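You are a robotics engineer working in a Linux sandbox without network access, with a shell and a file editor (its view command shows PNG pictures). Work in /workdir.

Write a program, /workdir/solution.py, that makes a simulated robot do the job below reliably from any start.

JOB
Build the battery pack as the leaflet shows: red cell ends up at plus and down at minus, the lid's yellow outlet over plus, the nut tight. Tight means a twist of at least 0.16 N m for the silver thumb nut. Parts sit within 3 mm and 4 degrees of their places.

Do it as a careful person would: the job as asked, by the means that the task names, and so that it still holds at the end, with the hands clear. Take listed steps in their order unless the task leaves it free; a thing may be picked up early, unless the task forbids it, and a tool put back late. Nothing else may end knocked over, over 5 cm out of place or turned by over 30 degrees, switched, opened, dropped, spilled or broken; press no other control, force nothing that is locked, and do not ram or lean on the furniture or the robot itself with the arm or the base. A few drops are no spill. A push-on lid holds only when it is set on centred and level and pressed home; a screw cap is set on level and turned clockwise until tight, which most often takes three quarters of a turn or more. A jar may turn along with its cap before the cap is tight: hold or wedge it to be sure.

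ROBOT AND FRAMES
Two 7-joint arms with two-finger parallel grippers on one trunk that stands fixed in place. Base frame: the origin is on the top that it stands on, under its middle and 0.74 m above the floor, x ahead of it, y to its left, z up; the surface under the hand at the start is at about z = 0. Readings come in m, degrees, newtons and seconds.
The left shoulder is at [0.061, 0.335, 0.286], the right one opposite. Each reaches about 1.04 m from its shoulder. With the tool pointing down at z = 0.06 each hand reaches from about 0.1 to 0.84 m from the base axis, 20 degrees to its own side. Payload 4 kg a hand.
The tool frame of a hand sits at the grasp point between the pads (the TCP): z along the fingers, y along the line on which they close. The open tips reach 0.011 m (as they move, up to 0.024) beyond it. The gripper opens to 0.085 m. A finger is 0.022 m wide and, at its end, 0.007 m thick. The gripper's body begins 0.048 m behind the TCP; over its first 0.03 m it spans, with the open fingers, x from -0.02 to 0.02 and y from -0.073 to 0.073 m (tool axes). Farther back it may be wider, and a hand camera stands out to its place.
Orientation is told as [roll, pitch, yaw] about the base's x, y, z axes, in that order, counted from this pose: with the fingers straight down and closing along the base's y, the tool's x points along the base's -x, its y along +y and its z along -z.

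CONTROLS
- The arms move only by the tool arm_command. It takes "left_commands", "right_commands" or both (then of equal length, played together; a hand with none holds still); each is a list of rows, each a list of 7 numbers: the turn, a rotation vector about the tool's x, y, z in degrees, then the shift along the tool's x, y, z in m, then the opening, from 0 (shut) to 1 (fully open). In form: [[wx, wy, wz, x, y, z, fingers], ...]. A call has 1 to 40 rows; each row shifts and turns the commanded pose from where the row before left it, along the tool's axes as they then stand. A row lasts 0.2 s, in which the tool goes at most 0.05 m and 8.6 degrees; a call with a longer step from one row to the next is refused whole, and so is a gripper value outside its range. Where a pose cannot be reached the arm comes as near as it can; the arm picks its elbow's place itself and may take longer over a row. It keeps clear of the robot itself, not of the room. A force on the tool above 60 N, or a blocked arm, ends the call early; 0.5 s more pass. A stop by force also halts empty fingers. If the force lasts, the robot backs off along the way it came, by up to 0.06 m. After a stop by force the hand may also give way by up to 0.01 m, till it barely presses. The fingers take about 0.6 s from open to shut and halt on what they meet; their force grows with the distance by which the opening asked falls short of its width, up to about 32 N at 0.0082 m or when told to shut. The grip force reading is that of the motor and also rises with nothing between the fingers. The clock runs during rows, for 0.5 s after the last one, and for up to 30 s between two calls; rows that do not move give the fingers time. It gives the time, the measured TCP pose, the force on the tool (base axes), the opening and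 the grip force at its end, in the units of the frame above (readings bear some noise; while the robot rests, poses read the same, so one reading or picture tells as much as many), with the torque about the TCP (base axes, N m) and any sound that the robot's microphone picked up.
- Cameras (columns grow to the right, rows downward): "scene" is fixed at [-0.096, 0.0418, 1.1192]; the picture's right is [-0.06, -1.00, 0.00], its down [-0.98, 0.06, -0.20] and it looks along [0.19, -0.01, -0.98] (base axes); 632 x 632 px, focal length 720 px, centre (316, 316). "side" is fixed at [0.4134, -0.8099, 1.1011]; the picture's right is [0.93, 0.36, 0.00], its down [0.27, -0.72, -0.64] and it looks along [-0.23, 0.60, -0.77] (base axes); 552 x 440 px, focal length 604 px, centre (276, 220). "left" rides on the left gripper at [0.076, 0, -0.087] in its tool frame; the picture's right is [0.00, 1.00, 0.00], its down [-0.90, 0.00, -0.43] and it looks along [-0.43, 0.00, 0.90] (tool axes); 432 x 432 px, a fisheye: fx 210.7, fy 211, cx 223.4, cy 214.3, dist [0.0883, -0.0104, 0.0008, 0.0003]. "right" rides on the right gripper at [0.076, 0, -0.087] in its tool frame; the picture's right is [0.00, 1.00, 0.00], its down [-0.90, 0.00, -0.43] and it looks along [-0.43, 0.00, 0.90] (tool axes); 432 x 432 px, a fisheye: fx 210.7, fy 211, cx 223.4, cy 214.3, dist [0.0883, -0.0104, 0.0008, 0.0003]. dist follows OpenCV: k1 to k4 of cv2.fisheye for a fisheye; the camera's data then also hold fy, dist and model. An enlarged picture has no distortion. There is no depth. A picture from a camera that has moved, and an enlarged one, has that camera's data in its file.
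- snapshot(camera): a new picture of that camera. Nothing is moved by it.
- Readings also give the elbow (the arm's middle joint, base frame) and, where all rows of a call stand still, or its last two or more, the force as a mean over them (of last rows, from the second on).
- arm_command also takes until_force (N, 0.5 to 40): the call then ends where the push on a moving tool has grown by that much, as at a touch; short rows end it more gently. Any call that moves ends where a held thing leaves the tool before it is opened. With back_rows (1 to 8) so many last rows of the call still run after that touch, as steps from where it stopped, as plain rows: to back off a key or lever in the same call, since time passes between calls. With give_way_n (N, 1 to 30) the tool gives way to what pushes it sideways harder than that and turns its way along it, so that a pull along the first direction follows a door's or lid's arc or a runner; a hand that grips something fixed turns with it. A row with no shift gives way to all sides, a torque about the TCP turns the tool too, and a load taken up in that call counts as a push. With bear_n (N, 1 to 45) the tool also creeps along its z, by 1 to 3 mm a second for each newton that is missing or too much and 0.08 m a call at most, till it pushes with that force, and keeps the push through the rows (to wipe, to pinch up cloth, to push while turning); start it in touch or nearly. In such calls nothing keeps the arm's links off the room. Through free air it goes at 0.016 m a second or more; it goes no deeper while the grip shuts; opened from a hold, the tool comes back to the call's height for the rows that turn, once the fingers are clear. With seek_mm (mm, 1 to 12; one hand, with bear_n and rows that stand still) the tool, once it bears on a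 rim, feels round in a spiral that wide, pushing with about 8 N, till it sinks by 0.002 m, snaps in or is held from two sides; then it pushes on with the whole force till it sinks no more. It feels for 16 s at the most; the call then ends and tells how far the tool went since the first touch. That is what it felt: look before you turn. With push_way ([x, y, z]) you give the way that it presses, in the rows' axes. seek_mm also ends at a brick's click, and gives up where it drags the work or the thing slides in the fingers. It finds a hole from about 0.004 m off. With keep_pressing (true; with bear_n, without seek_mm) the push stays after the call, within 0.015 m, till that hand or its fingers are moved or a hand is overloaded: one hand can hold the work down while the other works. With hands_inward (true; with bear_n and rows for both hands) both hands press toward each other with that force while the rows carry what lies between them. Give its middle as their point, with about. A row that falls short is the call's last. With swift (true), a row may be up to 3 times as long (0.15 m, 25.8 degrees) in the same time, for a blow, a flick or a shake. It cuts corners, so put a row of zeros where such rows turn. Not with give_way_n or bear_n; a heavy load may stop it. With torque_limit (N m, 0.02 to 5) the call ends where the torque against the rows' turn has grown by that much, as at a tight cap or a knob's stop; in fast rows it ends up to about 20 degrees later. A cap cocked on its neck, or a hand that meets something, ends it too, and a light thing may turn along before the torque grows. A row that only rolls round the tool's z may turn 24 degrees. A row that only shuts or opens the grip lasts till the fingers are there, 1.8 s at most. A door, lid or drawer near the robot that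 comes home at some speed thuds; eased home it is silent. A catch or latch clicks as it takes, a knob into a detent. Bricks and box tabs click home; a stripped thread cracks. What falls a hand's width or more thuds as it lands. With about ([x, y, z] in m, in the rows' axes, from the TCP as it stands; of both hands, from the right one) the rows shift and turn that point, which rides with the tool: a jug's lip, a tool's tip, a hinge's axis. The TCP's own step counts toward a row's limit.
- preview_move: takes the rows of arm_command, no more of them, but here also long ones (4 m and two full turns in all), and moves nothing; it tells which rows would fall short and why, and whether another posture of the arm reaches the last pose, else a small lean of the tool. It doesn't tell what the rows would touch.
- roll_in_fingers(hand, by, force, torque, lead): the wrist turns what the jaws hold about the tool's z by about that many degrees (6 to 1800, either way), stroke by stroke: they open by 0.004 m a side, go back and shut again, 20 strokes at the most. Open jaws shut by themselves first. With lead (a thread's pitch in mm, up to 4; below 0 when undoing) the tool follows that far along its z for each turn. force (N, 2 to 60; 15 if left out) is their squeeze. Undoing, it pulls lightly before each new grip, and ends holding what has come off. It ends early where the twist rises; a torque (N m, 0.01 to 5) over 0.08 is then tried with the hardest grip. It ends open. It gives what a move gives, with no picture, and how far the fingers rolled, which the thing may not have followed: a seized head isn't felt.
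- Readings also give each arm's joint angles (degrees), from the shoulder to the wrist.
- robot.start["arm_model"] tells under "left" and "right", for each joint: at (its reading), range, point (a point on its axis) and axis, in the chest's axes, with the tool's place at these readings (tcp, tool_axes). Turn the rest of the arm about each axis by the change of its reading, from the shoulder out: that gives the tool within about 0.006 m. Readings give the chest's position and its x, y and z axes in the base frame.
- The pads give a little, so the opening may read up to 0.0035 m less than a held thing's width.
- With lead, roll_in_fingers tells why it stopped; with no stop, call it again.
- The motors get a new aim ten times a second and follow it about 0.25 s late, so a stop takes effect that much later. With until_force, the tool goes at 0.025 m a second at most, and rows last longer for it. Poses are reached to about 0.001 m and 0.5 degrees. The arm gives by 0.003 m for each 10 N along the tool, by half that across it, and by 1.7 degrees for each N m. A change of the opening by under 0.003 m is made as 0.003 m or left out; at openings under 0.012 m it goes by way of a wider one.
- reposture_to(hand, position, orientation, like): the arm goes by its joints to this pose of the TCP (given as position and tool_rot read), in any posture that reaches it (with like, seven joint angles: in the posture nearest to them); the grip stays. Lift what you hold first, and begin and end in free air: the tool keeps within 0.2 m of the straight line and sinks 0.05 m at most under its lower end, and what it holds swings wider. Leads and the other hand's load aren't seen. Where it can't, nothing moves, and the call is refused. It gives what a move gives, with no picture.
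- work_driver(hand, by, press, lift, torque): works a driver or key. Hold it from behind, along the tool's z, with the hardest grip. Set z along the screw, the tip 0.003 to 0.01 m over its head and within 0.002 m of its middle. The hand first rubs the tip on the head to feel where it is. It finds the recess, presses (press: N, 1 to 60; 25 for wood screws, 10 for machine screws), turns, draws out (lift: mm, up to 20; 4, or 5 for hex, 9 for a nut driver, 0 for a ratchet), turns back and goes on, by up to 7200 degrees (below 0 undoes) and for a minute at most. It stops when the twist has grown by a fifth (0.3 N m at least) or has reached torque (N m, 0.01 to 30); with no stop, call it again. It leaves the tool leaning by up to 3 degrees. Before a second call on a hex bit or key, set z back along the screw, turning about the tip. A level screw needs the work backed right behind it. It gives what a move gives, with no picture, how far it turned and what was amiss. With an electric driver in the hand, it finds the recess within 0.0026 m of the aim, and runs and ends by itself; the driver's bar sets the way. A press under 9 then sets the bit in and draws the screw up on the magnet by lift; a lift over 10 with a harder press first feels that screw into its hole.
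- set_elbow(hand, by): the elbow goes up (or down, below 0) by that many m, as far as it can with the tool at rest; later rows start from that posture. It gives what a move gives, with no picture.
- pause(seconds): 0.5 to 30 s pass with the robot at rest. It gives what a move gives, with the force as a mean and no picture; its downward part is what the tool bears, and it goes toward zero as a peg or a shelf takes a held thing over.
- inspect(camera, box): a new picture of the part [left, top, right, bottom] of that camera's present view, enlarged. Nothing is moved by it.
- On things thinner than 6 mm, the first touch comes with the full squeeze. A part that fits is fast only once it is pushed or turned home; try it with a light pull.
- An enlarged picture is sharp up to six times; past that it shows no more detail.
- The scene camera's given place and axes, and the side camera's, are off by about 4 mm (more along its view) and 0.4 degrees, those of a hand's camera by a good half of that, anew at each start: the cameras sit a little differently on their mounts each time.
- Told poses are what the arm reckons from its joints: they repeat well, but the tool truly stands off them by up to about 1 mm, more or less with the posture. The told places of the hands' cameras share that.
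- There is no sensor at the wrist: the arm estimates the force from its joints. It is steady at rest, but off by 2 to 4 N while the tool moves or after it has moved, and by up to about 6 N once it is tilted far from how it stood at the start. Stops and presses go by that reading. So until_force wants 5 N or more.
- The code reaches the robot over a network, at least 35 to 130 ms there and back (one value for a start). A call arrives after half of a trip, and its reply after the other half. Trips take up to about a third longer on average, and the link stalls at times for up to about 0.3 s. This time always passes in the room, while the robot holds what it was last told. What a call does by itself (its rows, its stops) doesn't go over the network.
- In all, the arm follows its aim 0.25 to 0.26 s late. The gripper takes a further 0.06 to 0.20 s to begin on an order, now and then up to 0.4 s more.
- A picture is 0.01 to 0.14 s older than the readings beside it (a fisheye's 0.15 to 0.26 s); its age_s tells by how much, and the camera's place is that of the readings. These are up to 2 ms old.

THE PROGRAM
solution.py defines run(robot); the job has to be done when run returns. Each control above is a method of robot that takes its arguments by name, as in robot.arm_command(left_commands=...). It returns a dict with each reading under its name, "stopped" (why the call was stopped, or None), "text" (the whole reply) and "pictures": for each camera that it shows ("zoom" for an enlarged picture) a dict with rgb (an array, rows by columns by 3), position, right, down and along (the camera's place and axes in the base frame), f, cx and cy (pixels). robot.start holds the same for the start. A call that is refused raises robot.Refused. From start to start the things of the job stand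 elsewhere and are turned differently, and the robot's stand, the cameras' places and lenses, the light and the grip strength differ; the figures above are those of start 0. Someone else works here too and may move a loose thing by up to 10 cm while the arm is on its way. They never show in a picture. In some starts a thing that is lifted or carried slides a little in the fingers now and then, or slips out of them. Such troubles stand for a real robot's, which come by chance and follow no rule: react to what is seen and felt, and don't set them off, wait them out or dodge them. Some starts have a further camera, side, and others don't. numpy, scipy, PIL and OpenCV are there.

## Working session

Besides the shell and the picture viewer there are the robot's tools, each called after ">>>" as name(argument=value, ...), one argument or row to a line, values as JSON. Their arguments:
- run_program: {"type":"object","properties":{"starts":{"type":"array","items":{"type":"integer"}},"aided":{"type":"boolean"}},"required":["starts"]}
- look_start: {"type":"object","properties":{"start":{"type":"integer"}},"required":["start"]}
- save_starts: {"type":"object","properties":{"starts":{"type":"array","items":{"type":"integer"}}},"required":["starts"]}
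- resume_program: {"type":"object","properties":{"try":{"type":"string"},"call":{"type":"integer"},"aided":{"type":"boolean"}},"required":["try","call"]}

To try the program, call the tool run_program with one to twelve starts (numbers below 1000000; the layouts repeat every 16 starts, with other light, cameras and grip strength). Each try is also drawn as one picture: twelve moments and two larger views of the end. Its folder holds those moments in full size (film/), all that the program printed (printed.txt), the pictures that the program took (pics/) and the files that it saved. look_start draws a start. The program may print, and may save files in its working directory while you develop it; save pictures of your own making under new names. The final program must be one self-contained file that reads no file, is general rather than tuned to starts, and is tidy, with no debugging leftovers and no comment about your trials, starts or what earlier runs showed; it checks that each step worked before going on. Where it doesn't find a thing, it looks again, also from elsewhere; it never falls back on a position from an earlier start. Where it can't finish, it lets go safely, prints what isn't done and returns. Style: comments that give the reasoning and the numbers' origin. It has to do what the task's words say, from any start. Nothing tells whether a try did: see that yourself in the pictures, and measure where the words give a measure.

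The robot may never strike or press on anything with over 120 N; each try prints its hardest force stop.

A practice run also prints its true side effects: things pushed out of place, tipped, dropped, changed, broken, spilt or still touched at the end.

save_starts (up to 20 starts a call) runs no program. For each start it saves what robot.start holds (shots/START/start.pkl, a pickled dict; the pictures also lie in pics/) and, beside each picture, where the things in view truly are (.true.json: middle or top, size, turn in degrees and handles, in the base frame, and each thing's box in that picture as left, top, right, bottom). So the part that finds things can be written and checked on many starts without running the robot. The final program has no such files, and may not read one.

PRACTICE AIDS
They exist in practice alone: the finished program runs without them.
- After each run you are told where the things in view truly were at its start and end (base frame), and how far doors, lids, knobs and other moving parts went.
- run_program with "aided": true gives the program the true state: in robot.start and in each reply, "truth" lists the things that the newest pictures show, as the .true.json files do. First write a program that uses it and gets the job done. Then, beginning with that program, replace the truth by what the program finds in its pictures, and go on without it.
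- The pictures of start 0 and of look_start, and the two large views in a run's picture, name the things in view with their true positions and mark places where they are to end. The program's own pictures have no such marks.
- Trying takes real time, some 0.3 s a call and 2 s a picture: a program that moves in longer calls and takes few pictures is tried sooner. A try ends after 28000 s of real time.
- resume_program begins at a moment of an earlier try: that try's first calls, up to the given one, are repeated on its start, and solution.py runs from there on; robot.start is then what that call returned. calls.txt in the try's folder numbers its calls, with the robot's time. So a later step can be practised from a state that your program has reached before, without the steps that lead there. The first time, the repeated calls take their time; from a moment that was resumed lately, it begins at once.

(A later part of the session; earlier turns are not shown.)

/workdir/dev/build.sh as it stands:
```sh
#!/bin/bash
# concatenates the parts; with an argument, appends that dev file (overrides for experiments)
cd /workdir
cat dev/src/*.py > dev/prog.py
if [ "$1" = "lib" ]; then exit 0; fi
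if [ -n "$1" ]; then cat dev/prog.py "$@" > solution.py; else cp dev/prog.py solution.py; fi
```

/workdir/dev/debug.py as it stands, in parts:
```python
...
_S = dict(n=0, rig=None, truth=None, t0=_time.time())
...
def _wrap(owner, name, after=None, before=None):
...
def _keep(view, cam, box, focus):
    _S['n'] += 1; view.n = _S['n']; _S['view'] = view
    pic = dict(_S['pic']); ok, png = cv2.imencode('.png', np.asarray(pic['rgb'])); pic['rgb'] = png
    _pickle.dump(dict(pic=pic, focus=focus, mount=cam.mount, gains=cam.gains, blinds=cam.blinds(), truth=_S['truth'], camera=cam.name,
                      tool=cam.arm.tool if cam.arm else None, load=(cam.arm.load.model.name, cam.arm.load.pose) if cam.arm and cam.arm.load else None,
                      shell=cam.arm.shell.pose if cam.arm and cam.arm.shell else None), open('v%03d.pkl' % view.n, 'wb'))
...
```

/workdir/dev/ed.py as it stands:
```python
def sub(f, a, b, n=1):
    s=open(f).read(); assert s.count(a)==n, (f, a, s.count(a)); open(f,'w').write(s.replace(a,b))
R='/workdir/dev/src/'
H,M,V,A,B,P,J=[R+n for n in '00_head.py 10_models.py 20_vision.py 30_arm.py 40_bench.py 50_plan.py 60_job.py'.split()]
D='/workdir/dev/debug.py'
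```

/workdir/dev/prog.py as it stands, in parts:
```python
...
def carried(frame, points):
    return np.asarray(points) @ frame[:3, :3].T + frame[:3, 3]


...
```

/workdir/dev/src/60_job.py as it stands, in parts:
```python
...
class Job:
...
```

```bash
cd /workdir; python3 - <<'E'
import sys; sys.path.insert(0,'dev')
from ed import *
sub(D,"pic = dict(_S['pic']); ok","pic = dict(_S['pic'])\n    if cam.arm: pic['position'] = carried(cam.arm.tool, cam.frame[:3, 3])\n    ok")
E
grep -h "calibrated" runs/0[23]*/log.txt /dev/null | head -0; for f in runs/0[123]*/log.txt; do echo -n "$f "; grep calibrated $f | awk '{printf "%s %s %s %s; ", $5=="calibrated"?$6:$5, $8,$9,$10}'; echo; done | awk 'NF>1' | cut -c1-140 | tail -40; dev/build.sh dev/debug.py
```

```text
runs/017_start11/log.txt 28] shell m1.00 [301.3; 38] shell m1.00 [300.5; 
runs/017_start14/log.txt 29] shell m1.00 [; 
runs/017_start3/log.txt 15] shell m1.00 [; 
runs/017_start4/log.txt 25] shell m1.00 [249.7; 35] shell m1.00 [249.3; 
runs/017_start8/log.txt 15] shell m1.00 [; 
runs/017_start9/log.txt 27] shell m1.00 [; 
runs/020_start1/log.txt 34] shell m1.00 [299.9; 47] shell m1.00 [300.3; 
runs/020_start11/log.txt 35] shell m1.00 [301.3; 50] shell m1.00 [301.1; 
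runs/020_start3/log.txt 35] shell m1.00 [; 
runs/020_start8/log.txt 32] shell m1.00 [; 
runs/024_start16/log.txt 34] shell m1.00 [198.8; 45] shell m1.00 [198.6; 
runs/024_start23/log.txt 26] shell m1.00 [299.1; 37] shell m1.00 [300.1; 
runs/024_start26/log.txt 35] shell m1.00 [250.5; 46] shell m1.00 [249.5; 
runs/024_start28/log.txt 32] shell m1.00 [299.; 43] shell m1.00 [298.1; 
runs/024_start31/log.txt 33] shell m1.00 [298.5; 44] shell m1.00 [298.4; 
runs/026_start16/log.txt 36] shell m1.00 [198.7; 48] shell m1.00 [198.6; 
runs/026_start22/log.txt 36] shell m1.00 [; 
runs/026_start25/log.txt 34] shell m1.00 [; 
runs/026_start30/log.txt 38] shell m1.00 [; 
runs/026_start35/log.txt 43] shell m1.00 [; 
runs/026_start42/log.txt 38] shell m1.00 [249.7; 50] shell m1.00 [249.3; 
runs/028_start102/log.txt 23] shell m1.00 [; 
runs/028_start35/log.txt 26] shell m1.00 [; 
runs/033_start22/log.txt 33] shell m1.00 [; 
runs/033_start25/log.txt 32] shell m1.00 [; 
runs/033_start35/log.txt 38] shell m1.00 [; 
runs/033_start42/log.txt 34] shell m1.00 [249.7; 50] shell m1.00 [249.4; 
runs/038_start105/log.txt 34] shell m1.00 [; 
runs/038_start114/log.txt 30] shell m1.00 [299.2; 45] shell m1.00 [299.2; 
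```

>>> run_program(
  starts=[114,42,7,13],
  aided=true,
)

```text
start 114: the program ran to its end; ended at 950 s after 411 calls; force stops 0; side effects: none; picture: runs/043_start114/film.png
truly, at the start (base frame, m): green cell middle [0.405, 0.17, 0.035], turned -155.0 degrees; green cell middle [0.311, 0.184, 0.041], turned 89.0 degrees; green cell middle [0.374, 0.115, 0.035], turned -95.0 degrees; green cell middle [0.309, 0.046, 0.041], turned 89.0 degrees; blue cell spacer middle [0.163, -0.211, 0.006], turned -60.0 degrees; black contact lid middle [0.396, -0.216, 0.011], turned -7.0 degrees; silver thumb nut middle [0.171, 0.001, 0.008], turned 111.0 degrees; leaflet middle [0.575, -0.004, 0.133], turned -88.0 degrees; white pack shell middle [0.299, -0.08, 0.049], turned -90.0 degrees; wooden cell rack middle [0.31, 0.115, 0.015], turned -91.0 degrees; wound stator middle [0.279, 0.43, 0.016], turned -90.0 degrees
truly, at the end (base frame, m): green cell middle [0.299, -0.038, 0.043], turned -111.0 degrees; green cell middle [0.299, -0.062, 0.043], turned 142.0 degrees; green cell middle [0.299, -0.097, 0.043], turned -28.0 degrees; green cell middle [0.3, -0.122, 0.043], turned 142.0 degrees; blue cell spacer middle [0.299, -0.08, 0.062], turned -89.0 degrees; black contact lid middle [0.299, -0.08, 0.083], turned -89.0 degrees; silver thumb nut middle [0.299, -0.08, 0.094], turned 132.0 degrees; wound stator middle [0.279, 0.43, 0.016], turned -90.0 degrees; red motor bell middle [0.279, 0.75, 0.024], turned -70.0 degrees; ball bearing middle [0.374, 0.76, 0.024], turned -90.0 degrees; leaflet middle [0.588, 0.54, 0.133], turned -90.0 degrees; gold shaft nut middle [0.374, 0.81, 0.028], turned 90.0 degrees; bearing peg board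 middle [0.374, 0.81, 0.013], turned -90.0 degrees
Setback: the cell slipped out of the fingers
Setback: the cell slipped out of the fingers
Setback: the nut slipped out of the fingers
The pack is built and the nut is tight.

start 42: the program ran to its end; ended at 780 s after 332 calls; force stops 0; side effects: none; picture: runs/043_start42/film.png
truly, at the start (base frame, m): 
truly, at the end (base frame, m): green cell middle [0.249, -0.048, 0.043], turned 10.0 degrees; green cell middle [0.249, -0.013, 0.043], turned 103.0 degrees; green cell middle [0.249, 0.012, 0.043], turned -136.0 degrees; green cell middle [0.249, -0.072, 0.043], turned 122.0 degrees; blue cell spacer middle [0.249, -0.03, 0.062], turned -89.0 degrees; black contact lid middle [0.249, -0.03, 0.083], turned -90.0 degrees; silver thumb nut middle [0.249, -0.03, 0.094], turned -51.0 degrees; wound stator middle [0.229, 0.48, 0.016], turned -90.0 degrees; leaflet middle [0.538, 0.59, 0.133], turned -90.0 degrees; ball bearing middle [0.324, 0.81, 0.024], turned -90.0 degrees; red motor bell middle [0.229, 0.8, 0.024], turned -70.0 degrees; gold shaft nut middle [0.324, 0.86, 0.028], turned 90.0 degrees
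Setback: no nut is where one seemed to be
The pack is built and the nut is tight.

start 7: the program ran to its end; ended at 703 s after 304 calls; force stops 0; side effects: none; picture: runs/043_start7/film.png
truly, at the start (base frame, m): green cell middle [0.19, 0.181, 0.035], turned 146.0 degrees; green cell middle [0.416, 0.288, 0.041], turned 64.0 degrees; green cell middle [0.376, 0.206, 0.041], turned 64.0 degrees; green cell middle [0.355, 0.164, 0.041], turned 64.0 degrees; blue cell spacer middle [0.21, -0.113, 0.006], turned -84.0 degrees; black contact lid middle [0.37, -0.142, 0.011], turned -9.0 degrees; silver thumb nut middle [0.211, 0.05, 0.008], turned 2.0 degrees; leaflet middle [0.575, -0.047, 0.133], turned -90.0 degrees; wooden cell rack middle [0.386, 0.226, 0.015], turned -116.0 degrees; white pack shell middle [0.299, 0.02, 0.049], turned -90.0 degrees; leaflet middle [0.587, 0.64, 0.133], turned -90.0 degrees; wound stator middle [0.279, 0.53, 0.016], turned -90.0 degrees
truly, at the end (base frame, m): green cell middle [0.299, 0.062, 0.043], turned 104.0 degrees; green cell middle [0.3, -0.022, 0.043], turned -11.0 degrees; green cell middle [0.3, 0.003, 0.043], turned -67.0 degrees; green cell middle [0.299, 0.037, 0.043], turned 16.0 degrees; blue cell spacer middle [0.299, 0.02, 0.062], turned -89.0 degrees; black contact lid middle [0.299, 0.02, 0.083], turned -89.0 degrees; silver thumb nut middle [0.299, 0.02, 0.094], turned -12.0 degrees; wound stator middle [0.279, 0.53, 0.016], turned -90.0 degrees; leaflet middle [0.587, 0.64, 0.133], turned -90.0 degrees; red motor bell middle [0.279, 0.85, 0.024], turned -70.0 degrees
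The pack is built and the nut is tight.

start 13: the program ran to its end; ended at 932 s after 410 calls; force stops 0; side effects: none; picture: runs/043_start13/film.png
truly, at the start (base frame, m): green cell middle [0.144, 0.108, 0.035], turned -31.0 degrees; green cell middle [0.325, 0.18, 0.041], turned 99.0 degrees; green cell middle [0.34, 0.089, 0.041], turned 99.0 degrees; green cell middle [0.347, 0.044, 0.041], turned 99.0 degrees; blue cell spacer middle [0.166, -0.164, 0.006], turned -101.0 degrees; black contact lid middle [0.413, -0.225, 0.011], turned -68.0 degrees; silver thumb nut middle [0.23, 0.072, 0.008], turned -132.0 degrees; leaflet middle [0.618, -0.164, 0.133], turned -95.0 degrees; wooden cell rack middle [0.336, 0.112, 0.015], turned -81.0 degrees; white pack shell middle [0.299, -0.08, 0.049], turned -90.0 degrees; wound stator middle [0.279, 0.43, 0.016], turned -90.0 degrees
truly, at the end (base frame, m): green cell middle [0.299, -0.038, 0.043], turned -11.0 degrees; green cell middle [0.3, -0.122, 0.043], turned 151.0 degrees; green cell middle [0.3, -0.098, 0.043], turned 117.0 degrees; green cell middle [0.299, -0.063, 0.043], turned -174.0 degrees; blue cell spacer middle [0.299, -0.08, 0.062], turned -89.0 degrees; black contact lid middle [0.3, -0.08, 0.083], turned -89.0 degrees; silver thumb nut middle [0.299, -0.08, 0.094], turned -150.0 degrees; wound stator middle [0.279, 0.43, 0.016], turned -90.0 degrees; red motor bell middle [0.279, 0.75, 0.024], turned -70.0 degrees; ball bearing middle [0.374, 0.76, 0.024], turned -90.0 degrees; leaflet middle [0.588, 0.54, 0.133], turned -90.0 degrees; gold shaft nut middle [0.374, 0.81, 0.028], turned 90.0 degrees; bearing peg board middle [0.374, 0.81, 0.013], turned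 -90.0 degrees
Setback: the lid slipped out of the fingers
Setback: the lid slipped out of the fingers
The pack is built and the nut is tight.
```

```bash
cd /workdir; for s in 114 42 7 13; do echo == $s; grep -E "SETBACK|ADAPT|held|seat v.*nut|turn_nut|no way|REFUSED|text:|calibrated|set_in|PLAN" runs/043_start$s/log.txt | cut -c1-175 | awk '/calibrated|SETBACK|nut|left|text/ || prev{print} {prev=/PLAN left/||(prev&&!/set_in/)}'; done
```

```text
== 114
[ 54.9 c24 r 27] calibrated left shell m1.00 [299.2 -79.6  34. ] up[0. 0. 1.] b90.2 mount [ 2.9 -0.5 -1. ] [ 0.09  0.01 -0.11] gains [0.97 1.   1.02] lead [0.91, 0.0, 1.0, 0.0
[ 96.0 c41 r 39] calibrated right shell m1.00 [299.3 -79.6  34. ] up[0. 0. 1.] b89.8 mount [-1.4 -1.   2.2] [-0.   -0.1  -0.02] gains [0.99 1.   0.99] lead [0.0, 0.91, 0.0, 0.
[106.6 c47 r 44] PLAN right cell left=0 pick yaw -130 lean 0 tw -6 z 62.3 -> [299.5 -37.6  43. ] yaw -90 lean 0 tw 39
[146.5 c74 r 60] PLAN right cell left=0 pick yaw -120 lean 0 tw 5 z 62.3 -> [299.3 -97.1  43. ] yaw -90 lean 0 tw 46
[159.0 c83 r 64]   stop: row 4 (right hand): the held thing left the tool;  [0.3744, 0.1153, 0.1303] F [-2.0, 1.4, -1.4] T [0.02, -0.39, 0.08] w 0.0
[160.2 c83 r 64] SETBACK the cell slipped out of the fingers
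[188.8 c99 r 80] PLAN right cell left=0 pick yaw -133 lean 0 tw -7 z 62.3 -> [299.3 -97.1  43. ] yaw -90 lean 0 tw 46
[201.9 c108 r 84]   stop: row 5 (right hand): the held thing left the tool;  [0.3755, 0.1161, 0.1349] F [-2.6, -0.1, -1.8] T [0.17, -0.42, 0.08] w 0.0
[203.2 c108 r 84] SETBACK the cell slipped out of the fingers
[231.2 c124 r100] PLAN right cell left=0 pick yaw -131 lean 0 tw -6 z 62.3 -> [299.3 -97.1  43. ] yaw -90 lean 0 tw 46
[275.7 c150 r116] PLAN right cell left=0 pick yaw -134 lean 0 tw -18 z 68.3 -> [299.4 -62.1  43. ] yaw -90 lean 0 tw 42
[315.4 c176 r129] PLAN right cell left=0 pick yaw -140 lean 0 tw -16 z 68.3 -> [ 299.2 -121.6   43. ] yaw -90 lean 0 tw 49
[368.1 c207 r146] PLAN left spacer left=0 pick yaw 120 lean 0 tw 19 z 25.2 -> [299.2 -79.6  61.5] yaw 90 lean 0 tw -30
[388.9 c220 r152]  held v43 spacer m0.78 d[ 0.   0.3 -0.2] turn[ 0.  -0.2  0. ] [252.8 -60.3 113.8] | true [0.253, -0.061, 0.114] tilt 0 yaw -90.0
[394.9 c223 r154]  set_in True off [-0.3  0.2  0.2]
[408.3 c234 r159] PLAN left lid left=0 pick yaw 173 lean 0 tw 51 z 25.1 -> [299.2 -79.6  79. ] yaw 90 lean 0 tw -30
[432.0 c248 r167]  held v47 lid m0.37 d[-0.1  0.3 -0.1] turn[ 0.  -0.2  0. ] [252.7 -60.5 114.8] | true [0.253, -0.06, 0.119] tilt 0 yaw -90.0
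[437.4 c252 r182]   text: the left tool went since the first touch: [-0.0013, 0.0009, 0.0]
[454.6 c252 r182]  set_in False off [-1.3  0.   3.1]
[464.7 c261 r198]   text: the left tool went since the first touch: [0.0011, 0.0011, -0.0001]
[513.5 c284 r210] PLAN left nut left=0 pick yaw 103 lean 0 tw -5 z 28.2 -> [299.2 -79.6 102.5] yaw -180 lean 0 tw 60
[536.0 c295 r216]   stop: stopped (left hand): the held thing left the tool; [0.2935, -0.5634, 0.3558] F [-1.5, 2.5, -0.5] T [-0.25, -0.29, 0.05] w 0.0851
[536.0 c295 r216]   text: heard: thud
[537.9 c295 r216] SETBACK the nut slipped out of the fingers
[544.5 c300 r218]  seat v54 nut h=None m0.06 | true [0.19, -0.01, 0.008] tilt 0 yaw 131.0
[572.4 c315 r228] PLAN left nut left=0 pick yaw 118 lean 0 tw 7 z 28.2 -> [299.2 -79.6 102.5] yaw -180 lean 0 tw 60
[599.7 c328 r236]  held v59 nut m0.77 d[0.  0.5 0. ] turn[ 0.  -0.1  0. ] [279.7 -34.1 118.3] | true [0.279, -0.034, 0.116] tilt 0 yaw -167.0
[604.5 c331 r239]  set_in True off [ 0.2 -0.2 -0.4]
[618.0 c338 r246]  seat v60 nut h=5.5 m0.95 | true [0.299, -0.08, 0.099] tilt 0 yaw 42.0
[620.5 c341 r247]  seat v61 nut h=5.5 m0.95 | true [0.299, -0.08, 0.099] tilt 0 yaw 42.0
[701.8 c347 r286]  turn_nut h5.5 by 1260 torque 0.20 -> False 990.0 6 [(133.0, 0.097, 0)] [0.2993, -0.0799, 0.1164] [23.4, 52.8, -65.2, 95.7, 51.7, 66.2, 167.2]
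[724.0 c354 r291]  seat v62 nut h=2.4 m0.69 | true [0.299, -0.08, 0.097] tilt 0 yaw 133.0
[726.5 c357 r292]  seat v63 nut h=2.8 m0.68 | true [0.299, -0.08, 0.097] tilt 0 yaw 133.0
[803.9 c363 r349]  turn_nut h2.8 by 1260 torque 0.20 -> False 990.0 6 [(-136.0, 0.094, 0)] [0.2989, -0.0788, 0.1143] [24.4, 52.5, -64.0, 95.6, 51.6, 66.4, 167.2]
[825.7 c370 r355]  seat v64 nut h=-0.0 m0.64 | true [0.299, -0.08, 0.094] tilt 0 yaw -136.0
[828.2 c373 r356]  seat v65 nut h=0.2 m0.63 | true [0.299, -0.08, 0.094] tilt 0 yaw -136.0
[871.0 c379 r378]  turn_nut h0.2 by 1260 torque 0.20 -> True 298.0 4 [(137.0, 0.094, 0)] [0.2991, -0.0789, 0.1142] [39.5, 38.7, -31.4, 96.5, 24.5, 51.4, 39.0]
[877.5 c384 r380]  seat v66 nut h=-0.1 m0.79 | true [0.299, -0.08, 0.094] tilt 0 yaw 137.0
[896.2 c390 r387]  turn_nut h0.0 by 60 torque 0.30 -> False 60.0 1 [(135.0, 0.094, 0)] [0.2989, -0.0791, 0.113] [50.0, 35.9, -14.9, 96.6, 11.8, 49.2, -10.5]
[906.6 c394 r392]  turn_nut h0.0 by 60 torque 0.30 -> False 60.0 1 [(134.0, 0.094, 0)] [0.2991, -0.0795, 0.1143] [39.5, 38.8, -31.3, 96.4, 24.3, 51.5, 39.0]
[917.1 c398 r398]  turn_nut h0.0 by 60 torque 0.30 -> False 60.0 1 [(133.0, 0.094, 0)] [0.2993, -0.08, 0.1132] [31.6, 44.0, -46.5, 95.7, 36.9, 56.9, 88.4]
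[932.4 c402 r406]  turn_nut h0.0 by 60 torque 0.20 -> True 2.0 2 [(132.0, 0.094, 0)] [0.2994, -0.0797, 0.1123] [30.9, 44.7, -47.8, 95.6, 38.1, 57.4, 93.2]
[939.9 c407 r409]  seat v67 nut h=-0.2 m0.77 | true [0.299, -0.08, 0.094] tilt 0 yaw 132.0
== 42
[ 56.9 c25 r 29] calibrated left shell m1.00 [248.9 -31.3  34. ] up[0. 0. 1.] b90.1 mount [ 0.8 -1.3  2.6] [0.15 0.12 0.05] gains [0.98 1.   1.06] lead [-0.88, 0.0, -0.78, 0.0
[ 96.0 c42 r 40] calibrated right shell m1.00 [249.4 -29.6  34. ] up[0. 0. 1.] b90.4 mount [-0.1 -2.   3.9] [0.31 0.02 0.02] gains [0.96 1.   1.07] lead [0.0, 0.84, 0.0, 0.87]
[105.4 c47 r 45] PLAN right cell left=0 pick yaw -123 lean 0 tw -2 z 62.3 -> [249.2  12.4  43. ] yaw -90 lean 0 tw 29
[144.5 c73 r 61] PLAN right cell left=0 pick yaw -120 lean 0 tw -2 z 62.3 -> [249.5 -47.1  43. ] yaw -90 lean 0 tw 34
[186.9 c101 r 79] PLAN right cell left=0 pick yaw -111 lean 0 tw -5 z 68.3 -> [249.3 -12.1  43. ] yaw -90 lean 0 tw 31
[227.6 c128 r 94] PLAN right cell left=0 pick yaw -131 lean 0 tw -22 z 68.3 -> [249.7 -71.6  43. ] yaw -90 lean 0 tw 37
[266.9 c154 r107] PLAN right spacer left=0 pick yaw -103 lean 0 tw 45 z 25.1 -> [249.4 -29.6  61.5] yaw -90 lean 0 tw 33
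[316.7 c186 r123] PLAN left lid left=0 pick yaw -166 lean 0 tw 65 z 25.2 -> [248.9 -31.3  79. ] yaw 90 lean 0 tw -28
[340.2 c199 r130]  held v37 lid m0.43 d[-0.3 -0.4  0.1] turn[0. 0. 0.] [175.  -61.6 114.8] | true [0.175, -0.061, 0.119] tilt 0 yaw -90.0
[345.8 c202 r133]  set_in True off [ 0.4  0.3 -0.3]
[383.2 c220 r144] SETBACK no nut is where one seemed to be
[387.0 c223 r146]  seat v43 nut h=None m0.03 | true [0.116, 0.095, 0.008] tilt 0 yaw -50.0
[417.0 c238 r155] PLAN right nut left=0 pick yaw -94 lean 0 tw 4 z 28.2 -> [249.4 -29.6 102.5] yaw -60 lean 0 tw 63
[444.1 c251 r164]  held v48 nut m0.87 d[-0.4 -0.1  0. ] turn[-0.   0.1  0. ] [295.6 -10.7 118.4] | true [0.295, -0.011, 0.116] tilt 1 yaw -16.0
[462.2 c261 r173]  seat v49 nut h=5.5 m0.90 | true [0.249, -0.03, 0.099] tilt 0 yaw -167.0
[464.8 c264 r174]  seat v50 nut h=5.8 m0.90 | true [0.249, -0.03, 0.099] tilt 0 yaw -167.0
[547.2 c270 r212]  turn_nut h5.8 by 1260 torque 0.20 -> False 990.0 6 [(-78.0, 0.097, 0)] [0.2501, -0.0301, 0.1169] [95.3, 28.8, 51.7, 121.3, -32.8, 44.2, -175.3]
[568.0 c276 r217]  seat v51 nut h=2.3 m0.94 | true [0.249, -0.03, 0.097] tilt 0 yaw -78.0
[570.5 c279 r218]  seat v52 nut h=2.3 m0.95 | true [0.249, -0.03, 0.097] tilt 0 yaw -78.0
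[648.8 c285 r273]  turn_nut h2.3 by 1260 torque 0.20 -> False 990.0 6 [(12.0, 0.094, 0)] [0.2494, -0.0301, 0.1118] [92.6, 28.8, 48.8, 121.3, -32.8, 43.6, -175.3]
[669.5 c291 r278]  seat v53 nut h=-0.7 m0.93 | true [0.249, -0.03, 0.094] tilt 0 yaw 12.0
[672.1 c294 r279]  seat v54 nut h=-0.6 m0.93 | true [0.249, -0.03, 0.094] tilt 0 yaw 12.0
[696.5 c300 r290]  turn_nut h0.0 by 1260 torque 0.20 -> True 38.0 2 [(-35.0, 0.094, 0)] [0.2492, -0.0298, 0.1144] [51.9, 23.3, -7.2, 119.5, 4.5, 37.6, 67.0]
[701.9 c305 r292]  seat v55 nut h=-0.1 m0.90 | true [0.249, -0.03, 0.094] tilt 0 yaw -35.0
[723.9 c311 r302]  turn_nut h0.0 by 60 torque 0.30 -> False 60.0 2 [(-49.0, 0.094, 0)] [0.2493, -0.0302, 0.1124] [61.8, 23.1, 5.3, 119.8, -2.9, 37.4, -7.2]
[734.7 c315 r308]  turn_nut h0.0 by 60 torque 0.30 -> False 60.0 1 [(-50.0, 0.094, 0)] [0.2489, -0.029, 0.1136] [66.8, 23.0, 11.9, 120.1, -7.7, 37.5, -62.2]
[745.7 c319 r314]  turn_nut h0.0 by 60 torque 0.30 -> False 60.0 1 [(-51.0, 0.094, 0)] [0.2493, -0.0296, 0.1137] [75.3, 23.6, 23.4, 120.6, -15.2, 38.2, -114.3]
[762.3 c323 r323]  turn_nut h0.0 by 60 torque 0.20 -> True 22.0 2 [(-51.0, 0.094, 0)] [0.2495, -0.0297, 0.1126] [80.7, 24.8, 30.6, 120.5, -19.5, 39.5, -135.8]
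[769.1 c328 r325]  seat v56 nut h=-0.2 m0.82 | true [0.249, -0.03, 0.094] tilt 0 yaw -51.0
== 7
[ 54.1 c25 r 28] calibrated right shell m1.00 [298.8  19.4  34. ] up[0. 0. 1.] b90.3 mount [ 2.3 -2.8 -3.8] [-0.37 -0.01 -0.07] gains [1.01 1.   0.97] lead [0.0, -0.88, 0.0, -
[ 91.6 c41 r 39] calibrated left shell m1.00 [299.3  19.9  34. ] up[0. 0. 1.] b90.0 mount [1.8 1.3 0.7] [-0.03  0.09 -0.01] gains [0.99 1.   1.  ] lead [0.92, 0.0, 0.91, 0.0] 
[100.1 c46 r 43] PLAN left cell left=0 pick yaw 132 lean 12 tw 0 z 62.0 -> [299.3  61.9  43. ] yaw 90 lean 12 tw -28
[117.2 c58 r 48]  held v17 cell m0.66 d[-0.3 -0.  -0.1] turn[-0.4 -0.2  0.1] [253.1  43.4 143.1] | true [0.253, 0.044, 0.143] tilt 0 yaw 104.0
[124.8 c61 r 51]  set_in True off [-0.6  0.6  0.1]
[140.9 c72 r 60] PLAN left cell left=0 pick yaw -138 lean 0 tw 63 z 68.3 -> [299.3   2.4  43. ] yaw 90 lean 0 tw -36
[161.6 c84 r 66]  held v21 cell m0.67 d[-0.2 -0.3  0.1] turn[ 0.  -0.3 -0. ] [253.5  22.3 142.7] | true [0.253, 0.023, 0.143] tilt 0 yaw -68.0
[169.3 c87 r 69]  set_in True off [-0.2 -0.2 -0.3]
[180.8 c98 r 75] PLAN left cell left=0 pick yaw 165 lean 0 tw -8 z 68.3 -> [299.2 -22.1  43. ] yaw 90 lean 0 tw -34
[199.9 c111 r 81]  held v25 cell m0.70 d[ 0.3 -0.2  4.1] turn[-0.1  0.1 -0. ] [253.3  -3.1 138.8] | true [0.253, -0.003, 0.139] tilt 180 yaw -11.0
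[208.5 c115 r 84]  set_in True off [-0.2 -0.3  2.7]
[219.2 c126 r 90] PLAN left cell left=0 pick yaw 139 lean 0 tw -12 z 68.3 -> [299.3  37.4  43. ] yaw 90 lean 0 tw -39
[236.4 c138 r 95]  held v29 cell m0.64 d[-0.6 -0.2 -0. ] turn[-0.3  0.   0. ] [280.3  83.9 143.1] | true [0.28, 0.084, 0.143] tilt 180 yaw 15.0
[244.1 c141 r 98]  set_in True off [-0.1  0.1 -0.2]
[254.7 c152 r102] PLAN left spacer left=0 pick yaw 96 lean 0 tw -12 z 25.1 -> [299.3  19.9  61.5] yaw 90 lean 0 tw -38
[273.5 c165 r108]  held v33 spacer m0.78 d[-0.1 -0.4 -0. ] turn[0.  0.3 0. ] [253.5  39.1 113.3] | true [0.253, 0.04, 0.113] tilt 0 yaw -90.0
[279.3 c168 r111]  set_in True off [-0.4 -0.3  0.2]
[292.5 c179 r116] PLAN left lid left=0 pick yaw 171 lean 0 tw 47 z 25.1 -> [299.3  19.9  79. ] yaw 90 lean 0 tw -38
[314.5 c192 r124]  held v37 lid m0.34 d[ 0.1 -0.1  0. ] turn[ 0.  -0.1  0. ] [253.3  39.  115.2] | true [0.253, 0.039, 0.119] tilt 0 yaw -90.0
[319.6 c195 r125]  set_in True off [-0.  -0.5 -0.2]
[342.1 c209 r134] PLAN left nut left=0 pick yaw 150 lean 0 tw 31 z 28.2 -> [299.3  19.9 102.5] yaw -150 lean 0 tw 82
[369.1 c222 r141]  held v42 nut m0.86 d[-0.4 -0.3 -0.1] turn[-0.   0.1  0. ] [280.1  66.  118.4] | true [0.28, 0.066, 0.116] tilt 1 yaw 62.0
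[373.5 c225 r143]  set_in True off [ 0.3  0.2 -0.4]
[386.6 c232 r149]  seat v43 nut h=5.3 m0.93 | true [0.299, 0.02, 0.099] tilt 0 yaw -89.0
[388.9 c235 r150]  seat v44 nut h=5.3 m0.93 | true [0.299, 0.02, 0.099] tilt 0 yaw -89.0
[469.6 c241 r188]  turn_nut h5.3 by 1260 torque 0.20 -> False 1000.0 6 [(-10.0, 0.097, 0)] [0.2992, 0.0211, 0.1162] [7.9, 49.4, -72.3, 111.7, 54.2, 62.3, 168.2]
[491.4 c248 r193]  seat v45 nut h=2.6 m0.78 | true [0.299, 0.021, 0.097] tilt 0 yaw -10.0
[493.6 c251 r194]  seat v46 nut h=2.0 m0.85 | true [0.299, 0.021, 0.097] tilt 0 yaw -10.0
[572.0 c257 r252]  turn_nut h2.0 by 1260 torque 0.20 -> False 1000.0 6 [(72.0, 0.094, 0)] [0.2983, 0.0206, 0.1123] [8.9, 49.7, -71.8, 112.0, 55.2, 62.5, 167.1]
[593.9 c264 r257]  seat v47 nut h=-0.6 m0.84 | true [0.299, 0.02, 0.094] tilt 0 yaw 72.0
[596.2 c267 r258]  seat v48 nut h=-0.6 m0.83 | true [0.299, 0.02, 0.094] tilt 0 yaw 72.0
[621.7 c273 r269]  turn_nut h0.0 by 1260 torque 0.20 -> True 42.0 2 [(25.0, 0.094, 0)] [0.299, 0.0204, 0.114] [52.0, 26.3, -0.3, 113.3, 0.4, 40.2, -61.8]
[626.8 c278 r270]  seat v49 nut h=-0.7 m0.73 | true [0.299, 0.02, 0.094] tilt 0 yaw 25.0
[645.5 c284 r279]  turn_nut h0.0 by 60 torque 0.30 -> True 2.0 2 [(4.0, 0.094, 0)] [0.2994, 0.0199, 0.1134] [47.5, 26.7, -6.4, 113.1, 4.6, 40.2, -43.4]
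[660.6 c288 r287]  turn_nut h0.0 by 60 torque 0.30 -> True 2.0 2 [(-5.0, 0.094, 0)] [0.2996, 0.0198, 0.1132] [45.8, 26.9, -8.7, 113.0, 6.2, 40.2, -36.4]
[675.8 c292 r294]  turn_nut h0.0 by 60 torque 0.30 -> True 2.0 2 [(-9.0, 0.094, 0)] [0.2994, 0.0202, 0.1132] [44.4, 27.2, -10.3, 112.7, 7.0, 40.9, -31.7]
[691.0 c296 r302]  turn_nut h0.0 by 60 torque 0.20 -> True 2.0 2 [(-12.0, 0.094, 0)] [0.2995, 0.0199, 0.114] [43.9, 27.2, -11.2, 112.6, 7.7, 41.1, -29.0]
[696.2 c301 r304]  seat v50 nut h=-0.1 m0.89 | true [0.299, 0.02, 0.094] tilt 0 yaw -12.0
== 13
[ 54.1 c23 r 28] calibrated left shell m1.00 [298.3 -80.9  34. ] up[0. 0. 1.] b90.0 mount [0.3 3.8 2.2] [0.25 0.06 0.06] gains [1.03 1.   0.96] lead [-0.89, 0.0, -0.8, 0.0] | 
[ 94.5 c40 r 40] calibrated right shell m1.00 [299.  -80.1  34. ] up[0. 0. 1.] b89.9 mount [-0.8 -1.6 -1.1] [-0.   -0.09 -0.02] gains [1.01 1.   0.98] lead [0.0, 0.81, 0.0, 0.
[104.7 c45 r 44] PLAN right cell left=0 pick yaw -100 lean 0 tw 0 z 62.2 -> [299.1 -38.1  43. ] yaw -90 lean 0 tw 39
[142.9 c71 r 60] PLAN right cell left=0 pick yaw -139 lean 0 tw -21 z 68.3 -> [ 299.  -122.1   43. ] yaw -90 lean 0 tw 49
[182.9 c98 r 76] PLAN right cell left=0 pick yaw -99 lean 0 tw 25 z 68.3 -> [299.  -97.6  43. ] yaw -90 lean 0 tw 46
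[221.1 c124 r 90] PLAN right cell left=0 pick yaw -167 lean 0 tw -39 z 68.3 -> [299.1 -62.6  43. ] yaw -90 lean 0 tw 42
[273.9 c155 r106] PLAN left spacer left=0 pick yaw 79 lean 0 tw -23 z 25.1 -> [298.3 -80.9  61.5] yaw 90 lean 0 tw -30
[292.6 c168 r112]  held v33 spacer m0.78 d[-0.6 -0.  -0.1] turn[-0.  0.  0.] [252.2 -99.5 113.7] | true [0.252, -0.099, 0.114] tilt 0 yaw -90.0
[298.5 c171 r114]  set_in True off [0.3 0.4 0.2]
[309.8 c182 r119] PLAN left lid left=0 pick yaw 112 lean 0 tw -10 z 25.1 -> [298.3 -80.9  79. ] yaw 90 lean 0 tw -30
[330.4 c195 r126]  held v37 lid m0.31 d[ 0.5 -0.7 -1.1] turn[-0.   0.4  0. ] [ 253.  -100.5  116.4] | true [0.253, -0.099, 0.116] tilt 0 yaw -90.0
[335.5 c199 r142]   text: the left tool went since the first touch: [-0.0002, 0.0013, 0.0001]
[352.7 c199 r142]  set_in False off [0.2 0.6 4.6]
[362.5 c208 r160]   text: the left tool went since the first touch: [-0.0011, 0.0012, 0.0002]
[389.6 c217 r178]   text: the left tool went since the first touch: [-0.0011, 0.0005, 0.0002]
[411.4 c222 r181] ADAPTED left lid left=1 pick yaw 112 lean 0 tw -10 z 25.1 -> [479.  199.9   7. ] yaw 150 lean 0 tw -13
[429.7 c232 r190]   stop: row 4 (left hand): the held thing left the tool; t [0.4784, 0.1992, 0.1011] F [-0.6, 0.0, 2.7] T [0.11, 0.0, 0.05] w 0.0
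[431.4 c232 r190] SETBACK the lid slipped out of the fingers
[468.3 c255 r205] PLAN left lid left=0 pick yaw 150 lean 0 tw -13 z 25.1 -> [298.3 -80.9  79. ] yaw 90 lean 0 tw -30
[489.0 c265 r210]   stop: row 6 (left hand): the held thing left the tool; t [0.4783, 0.1996, 0.1154] F [-1.0, 0.4, -0.5] T [-0.03, -0.14, 0.02] w 0.0
[490.5 c265 r210] SETBACK the lid slipped out of the fingers
[517.9 c283 r223] PLAN left lid left=0 pick yaw 165 lean 0 tw 1 z 25.1 -> [298.3 -80.9  79. ] yaw 90 lean 0 tw -30
[539.3 c297 r230]  held v53 lid m0.40 d[0.8 0.1 0.1] turn[ 0. -0.  0.] [ 252.4 -100.8  114.9] | true [0.253, -0.1, 0.119] tilt 0 yaw -90.0
[544.5 c300 r232]  set_in True off [ 0.   0.1 -0.1]
[564.1 c314 r240] PLAN left nut left=0 pick yaw 122 lean 0 tw -2 z 28.2 -> [298.3 -80.9 102.5] yaw 180 lean 0 tw 60
[591.1 c327 r248]  held v58 nut m0.72 d[-0.8  0.1 -0. ] turn[ 0. -0.  0.] [277.9 -34.9 118.2] | true [0.279, -0.034, 0.116] tilt 1 yaw -75.0
[595.7 c330 r250]  set_in True off [ 0.2  0.2 -0.7]
[608.7 c337 r257]  seat v59 nut h=5.5 m0.96 | true [0.299, -0.08, 0.099] tilt 0 yaw 134.0
[611.0 c340 r258]  seat v60 nut h=5.4 m0.96 | true [0.299, -0.08, 0.099] tilt 0 yaw 134.0
[692.6 c346 r299]  turn_nut h5.4 by 1260 torque 0.20 -> False 990.0 6 [(-136.0, 0.097, 0)] [0.2993, -0.0794, 0.1177] [23.1, 53.0, -65.6, 95.4, 51.4, 66.6, 168.4]
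[714.2 c353 r305]  seat v61 nut h=2.7 m0.74 | true [0.299, -0.08, 0.097] tilt 0 yaw -136.0
[716.6 c356 r306]  seat v62 nut h=2.3 m0.75 | true [0.299, -0.08, 0.097] tilt 0 yaw -136.0
[793.8 c362 r368]  turn_nut h2.3 by 1260 torque 0.20 -> False 990.0 6 [(-46.0, 0.094, 0)] [0.2991, -0.0804, 0.1132] [23.7, 53.1, -64.5, 95.4, 51.2, 66.0, 168.5]
[815.5 c369 r373]  seat v63 nut h=0.3 m0.70 | true [0.299, -0.08, 0.094] tilt 0 yaw -46.0
[817.9 c372 r374]  seat v64 nut h=-0.0 m0.74 | true [0.299, -0.08, 0.094] tilt 0 yaw -46.0
[844.1 c378 r387]  turn_nut h0.0 by 1260 torque 0.20 -> True 94.0 3 [(-140.0, 0.094, 0)] [0.2984, -0.0809, 0.1138] [52.3, 35.6, -11.6, 96.2, 9.2, 49.3, -25.5]
[849.4 c383 r389]  seat v65 nut h=-0.2 m0.90 | true [0.299, -0.08, 0.094] tilt 0 yaw -140.0
[869.8 c389 r398]  turn_nut h0.0 by 60 torque 0.30 -> True 2.0 2 [(-144.0, 0.094, 0)] [0.2979, -0.0802, 0.1134] [58.0, 34.8, -2.6, 96.8, 2.0, 48.5, -49.4]
[884.9 c393 r406]  turn_nut h0.0 by 60 torque 0.30 -> True 2.0 2 [(-148.0, 0.094, 0)] [0.2988, -0.081, 0.1135] [57.2, 34.9, -3.9, 96.7, 3.0, 48.5, -45.5]
[902.5 c397 r417]  turn_nut h0.0 by 60 torque 0.30 -> True 29.0 2 [(-149.0, 0.094, 0)] [0.2979, -0.0805, 0.113] [52.1, 35.4, -11.8, 96.8, 9.3, 48.5, -21.7]
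[917.8 c401 r425]  turn_nut h0.0 by 60 torque 0.20 -> True 2.0 2 [(-150.0, 0.094, 0)] [0.2986, -0.0803, 0.1141] [51.7, 35.4, -12.4, 96.8, 9.7, 48.6, -19.9]
[923.2 c406 r426]  seat v66 nut h=-0.4 m0.89 | true [0.299, -0.08, 0.094] tilt 0 yaw -150.0
```

```bash
cd /workdir; cat > dev/x_helper.py <<'E'
_done=set()
_plans=plans
def plans(part, arms, bench):
    if part.model.name not in _done and len(arms)==2:
        arms={a:p+100*bool(a.shell) for a,p in arms.items()}
    return _plans(part, arms, bench)
_wrap(Job,'pick',lambda r,s,plan:_done.add(plan.part.model.name))
_tn=Job.turn_nut; _k=[0]
def _fake(s,h,deg,tq):
    _k[0]+=1
    if _k[0]==1:
        _tn(s,h,500,tq); return True
    return _tn(s,h,deg,tq)
Job.turn_nut=_fake
E
dev/build.sh dev/debug.py dev/x_helper.py
```

```text
(no output)
```

>>> run_program(
  starts=[9,3,14],
  aided=true,
)

```text
start 9: the program ran to its end; ended at 2548 s after 1191 calls; force stops 1, the hardest at 64 N; side effects: lift leaflet was pushed out of place; picture: runs/044_start9/film.png
truly, at the start (base frame, m): 
truly, at the end (base frame, m): green cell middle [0.249, -0.448, 0.043], turned -82.0 degrees; green cell middle [0.249, -0.413, 0.043], turned -7.0 degrees; green cell middle [0.25, -0.472, 0.043], turned -113.0 degrees; green cell middle [0.249, -0.388, 0.043], turned -165.0 degrees; blue cell spacer middle [0.249, -0.43, 0.062], turned -89.0 degrees; black contact lid middle [0.249, -0.43, 0.083], turned -89.0 degrees; silver thumb nut middle [0.249, -0.43, 0.094], turned 111.0 degrees; ball bearing middle [0.324, 0.51, 0.024], turned -90.0 degrees; gold shaft nut middle [0.324, 0.46, 0.028], turned 90.0 degrees; wooden cell rack middle [0.238, -0.202, 0.015], turned -97.0 degrees; bearing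 peg board middle [0.324, 0.46, 0.013], turned -90.0 degrees; ball bearing middle [0.324, 0.41, 0.024], turned -90.0 degrees; red motor bell middle [0.229, 0.4, 0.024], turned -70.0 degrees; wound stator middle [0.229, 0.08, 0.016], turned -90.0 degrees
Setback: the left arm was stopped: stopped (left hand): the force on the tool passed its limit at 64 N (the readings are from after the stop); the commanded pose is now the measured one
Setback: the cell is no longer where it was
Setback: the cell could not be taken where it lay
Setback: the cell could not be taken where it lay
Setback: the hand met something at the cell
Setback: the cell slipped out of the fingers
Setback: the cell slipped out of the fingers
Setback: the cell slipped out of the fingers
Setback: the hand met something at the cell
Setback: the hand met something at the cell
Setback: the hand met something at the cell
Setback: the hand met something at the cell
Setback: the hand met something at the cell
Setback: the hand met something at the cell
Setback: the hand met something at the cell
Setback: the hand met something at the cell
Setback: the hand met something at the cell
Setback: the hand met something at the cell
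Setback: the hand met something at the cell
Setback: the hand met something at the cell
Setback: the hand met something at the cell
Setback: the hand met something at the cell
Setback: the cell slipped out of the fingers
Setback: the cell slipped out of the fingers
Setback: the cell is no longer where it was
Setback: the nut slipped out of the fingers
Setback: no nut is where one seemed to be
Setback: the nut stopped short of the lid
The pack is built and the nut is tight.

start 3: the program ran to its end; ended at 2186 s after 986 calls; force stops 56, the hardest at 66 N; side effects: lift leaflet was pushed out of place; picture: runs/044_start3/film.png
truly, at the start (base frame, m): 
truly, at the end (base frame, m): green cell middle [0.199, -0.597, 0.043], turned 116.0 degrees; green cell middle [0.2, -0.622, 0.043], turned -24.0 degrees; green cell middle [0.199, -0.538, 0.043], turned -137.0 degrees; green cell middle [0.199, -0.562, 0.043], turned 14.0 degrees; blue cell spacer middle [0.199, -0.58, 0.062], turned -89.0 degrees; black contact lid middle [0.2, -0.58, 0.083], turned -89.0 degrees; silver thumb nut middle [0.199, -0.58, 0.094], turned -100.0 degrees; wound stator middle [0.179, -0.07, 0.016], turned -90.0 degrees; ball bearing middle [0.274, 0.36, 0.024], turned -90.0 degrees; spring clamp middle [0.481, 0.589, 0.013], turned 125.0 degrees; gold shaft nut middle [0.274, 0.31, 0.028], turned 90.0 degrees; wooden cell rack middle [0.234, -0.343, 0.015], turned -99.0 degrees; bearing peg board middle [0.274, 0.31, 0.013], turned -90.0 degrees
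 (left hand): the force on the tool passed its limit at 60 N (the readings are from after the stop); the commanded pose is now the measured one
Setback: the left arm was stopped: stopped (left hand): the force on the tool passed its limit at 60 N (the readings are from after the stop); the commanded pose is now the measured one
Setback: the left arm was stopped: stopped (left hand): the force on the tool passed its limit at 60 N (the readings are from after the stop); the commanded pose is now the measured one
Setback: the left arm was stopped: stopped (left hand): the force on the tool passed its limit at 60 N (the readings are from after the stop); the commanded pose is now the measured one
Setback: the left arm was stopped: stopped (left hand): the force on the tool passed its limit at 60 N (the readings are from after the stop); the commanded pose is now the measured one
Setback: the left arm was stopped: stopped (left hand): the force on the tool passed its limit at 60 N (the readings are from after the stop); the commanded pose is now the measured one
Setback: the left arm was stopped: stopped (left hand): the force on the tool passed its limit at 60 N (the readings are from after the stop); the commanded pose is now the measured one
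Setback: the left arm was stopped: stopped (left hand): the force on the tool passed its limit at 60 N (the readings are from after the stop); the commanded pose is now the measured one
Setback: the left arm was stopped: stopped (left hand): the force on the tool passed its limit at 60 N (the readings are from after the stop); the commanded pose is now the measured one
Setback: the left arm was stopped: stopped (left hand): the force on the tool passed its limit at 60 N (the readings are from after the stop); the commanded pose is now the measured one
Setback: the left arm was stopped: stopped (left hand): the force on the tool passed its limit at 60 N (the readings are from after the stop); the commanded pose is now the measured one
Setback: the left arm was stopped: stopped (left hand): the force on the tool passed its limit at 60 N (the readings are from after the stop); the commanded pose is now the measured one
Setback: the left arm was stopped: stopped (left hand): the force on the tool passed its limit at 60 N (the readings are from after the stop); the commanded pose is now the measured one
Setback: no nut is where one seemed to be
Setback: the nut stopped short of the lid
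The pack is built and the nut is tight.

start 14: the program ran to its end; ended at 2717 s after 1457 calls; force stops 9, the hardest at 74 N; side effects: none; picture: runs/044_start14/film.png
truly, at the start (base frame, m): green cell middle [0.298, -0.371, 0.035], turned -147.0 degrees; green cell middle [0.242, -0.295, 0.041], turned 88.0 degrees; green cell middle [0.311, -0.5, 0.035], turned -155.0 degrees; green cell middle [0.237, -0.433, 0.041], turned 88.0 degrees; blue cell spacer middle [0.069, -0.738, 0.006], turned -113.0 degrees; black contact lid middle [0.325, -0.704, 0.011], turned -73.0 degrees; silver thumb nut middle [0.275, -0.569, 0.008], turned -132.0 degrees; leaflet middle [0.488, 0.04, 0.133], turned -90.0 degrees; leaflet middle [0.509, -0.596, 0.133], turned -92.0 degrees; white pack shell middle [0.199, -0.58, 0.049], turned -90.0 degrees; wooden cell rack middle [0.24, -0.364, 0.015], turned -92.0 degrees
truly, at the end (base frame, m): green cell middle [0.169, -0.562, 0.02], turned 37.0 degrees; green cell middle [0.175, -0.859, 0.039], turned -53.0 degrees; green cell middle [0.169, -0.829, 0.058], turned 157.0 degrees; green cell middle [0.238, -0.819, 0.035], turned 129.0 degrees; blue cell spacer middle [0.069, -0.738, 0.006], turned -113.0 degrees; black contact lid middle [0.325, -0.704, 0.011], turned -73.0 degrees; silver thumb nut middle [0.275, -0.569, 0.008], turned -132.0 degrees; leaflet middle [0.488, 0.04, 0.133], turned -90.0 degrees; wound stator middle [0.179, -0.07, 0.016], turned -90.0 degrees; ball bearing middle [0.274, 0.36, 0.024], turned -90.0 degrees; spring clamp middle [0.481, 0.589, 0.013], turned 125.0 degrees; gold shaft nut middle [0.274, 0.31, 0.028], turned 90.0 degrees; bearing peg board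 middle [0.274, 0.31, 0.013], turned -90.0 degrees; wooden cell rack middle [0.24, -0.364, 0.015], turned -92.0 degrees
tool passed its limit at 60 N (the readings are from after the stop); the commanded pose is now the measured one
Setback: the left arm was stopped: stopped (left hand): the force on the tool passed its limit at 60 N (the readings are from after the stop); the commanded pose is now the measured one
Setback: the cell slipped out of the fingers
Setback: the cell slipped out of the fingers
Setback: the cell slipped out of the fingers
Setback: the cell slipped out of the fingers
Setback: the cell is no longer where it was
Setback: the cell slipped out of the fingers
Setback: the cell slipped out of the fingers
Setback: the cell slipped out of the fingers
Setback: the cell slipped out of the fingers
Setback: the cell is not in its seat
Setback: the cell is no longer where it was
Setback: the cell slipped out of the fingers
Setback: the hand met something over the cell
Setback: the right arm did not reach its goal
Setback: the cell is no longer where it was
Setback: the hand met something over the cell
Setback: the hand met something at the cell
Setback: the right arm did not reach its goal
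Setback: the hand met something over the cell
Setback: the cell is no longer where it was
Setback: the hand met something over the cell
Setback: the right arm did not reach its goal
Setback: the hand met something over the cell
Setback: the hand met something over the cell
Setback: the hand met something over the cell
Setback: the right arm did not reach its goal
Setback: the hand met something over the cell
Setback: the hand met something over the cell
Setback: the hand met something over the cell
Setback: the hand met something over the cell
Setback: the hand met something over the cell
Setback: the hand met something over the cell
Setback: the cell is no longer where it was
Setback: the hand met something over the cell
Setback: the hand met something over the cell
Setback: the hand met something over the cell
Setback: the hand met something over the cell
Setback: the hand met something over the cell
Setback: the hand met something at the cell
Setback: the hand met something over the cell
Setback: the hand met something over the cell
Setback: the right arm did not reach its goal
Setback: the cell is no longer where it was
Setback: the cell slipped out of the fingers
Setback: the cell is no longer where it was
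Setback: the hand met something at the cell
Not done: 1 x cell not in place; 1 x spacer not in place; 1 x lid not in place; 1 x nut not in place; the nut not tightened
```

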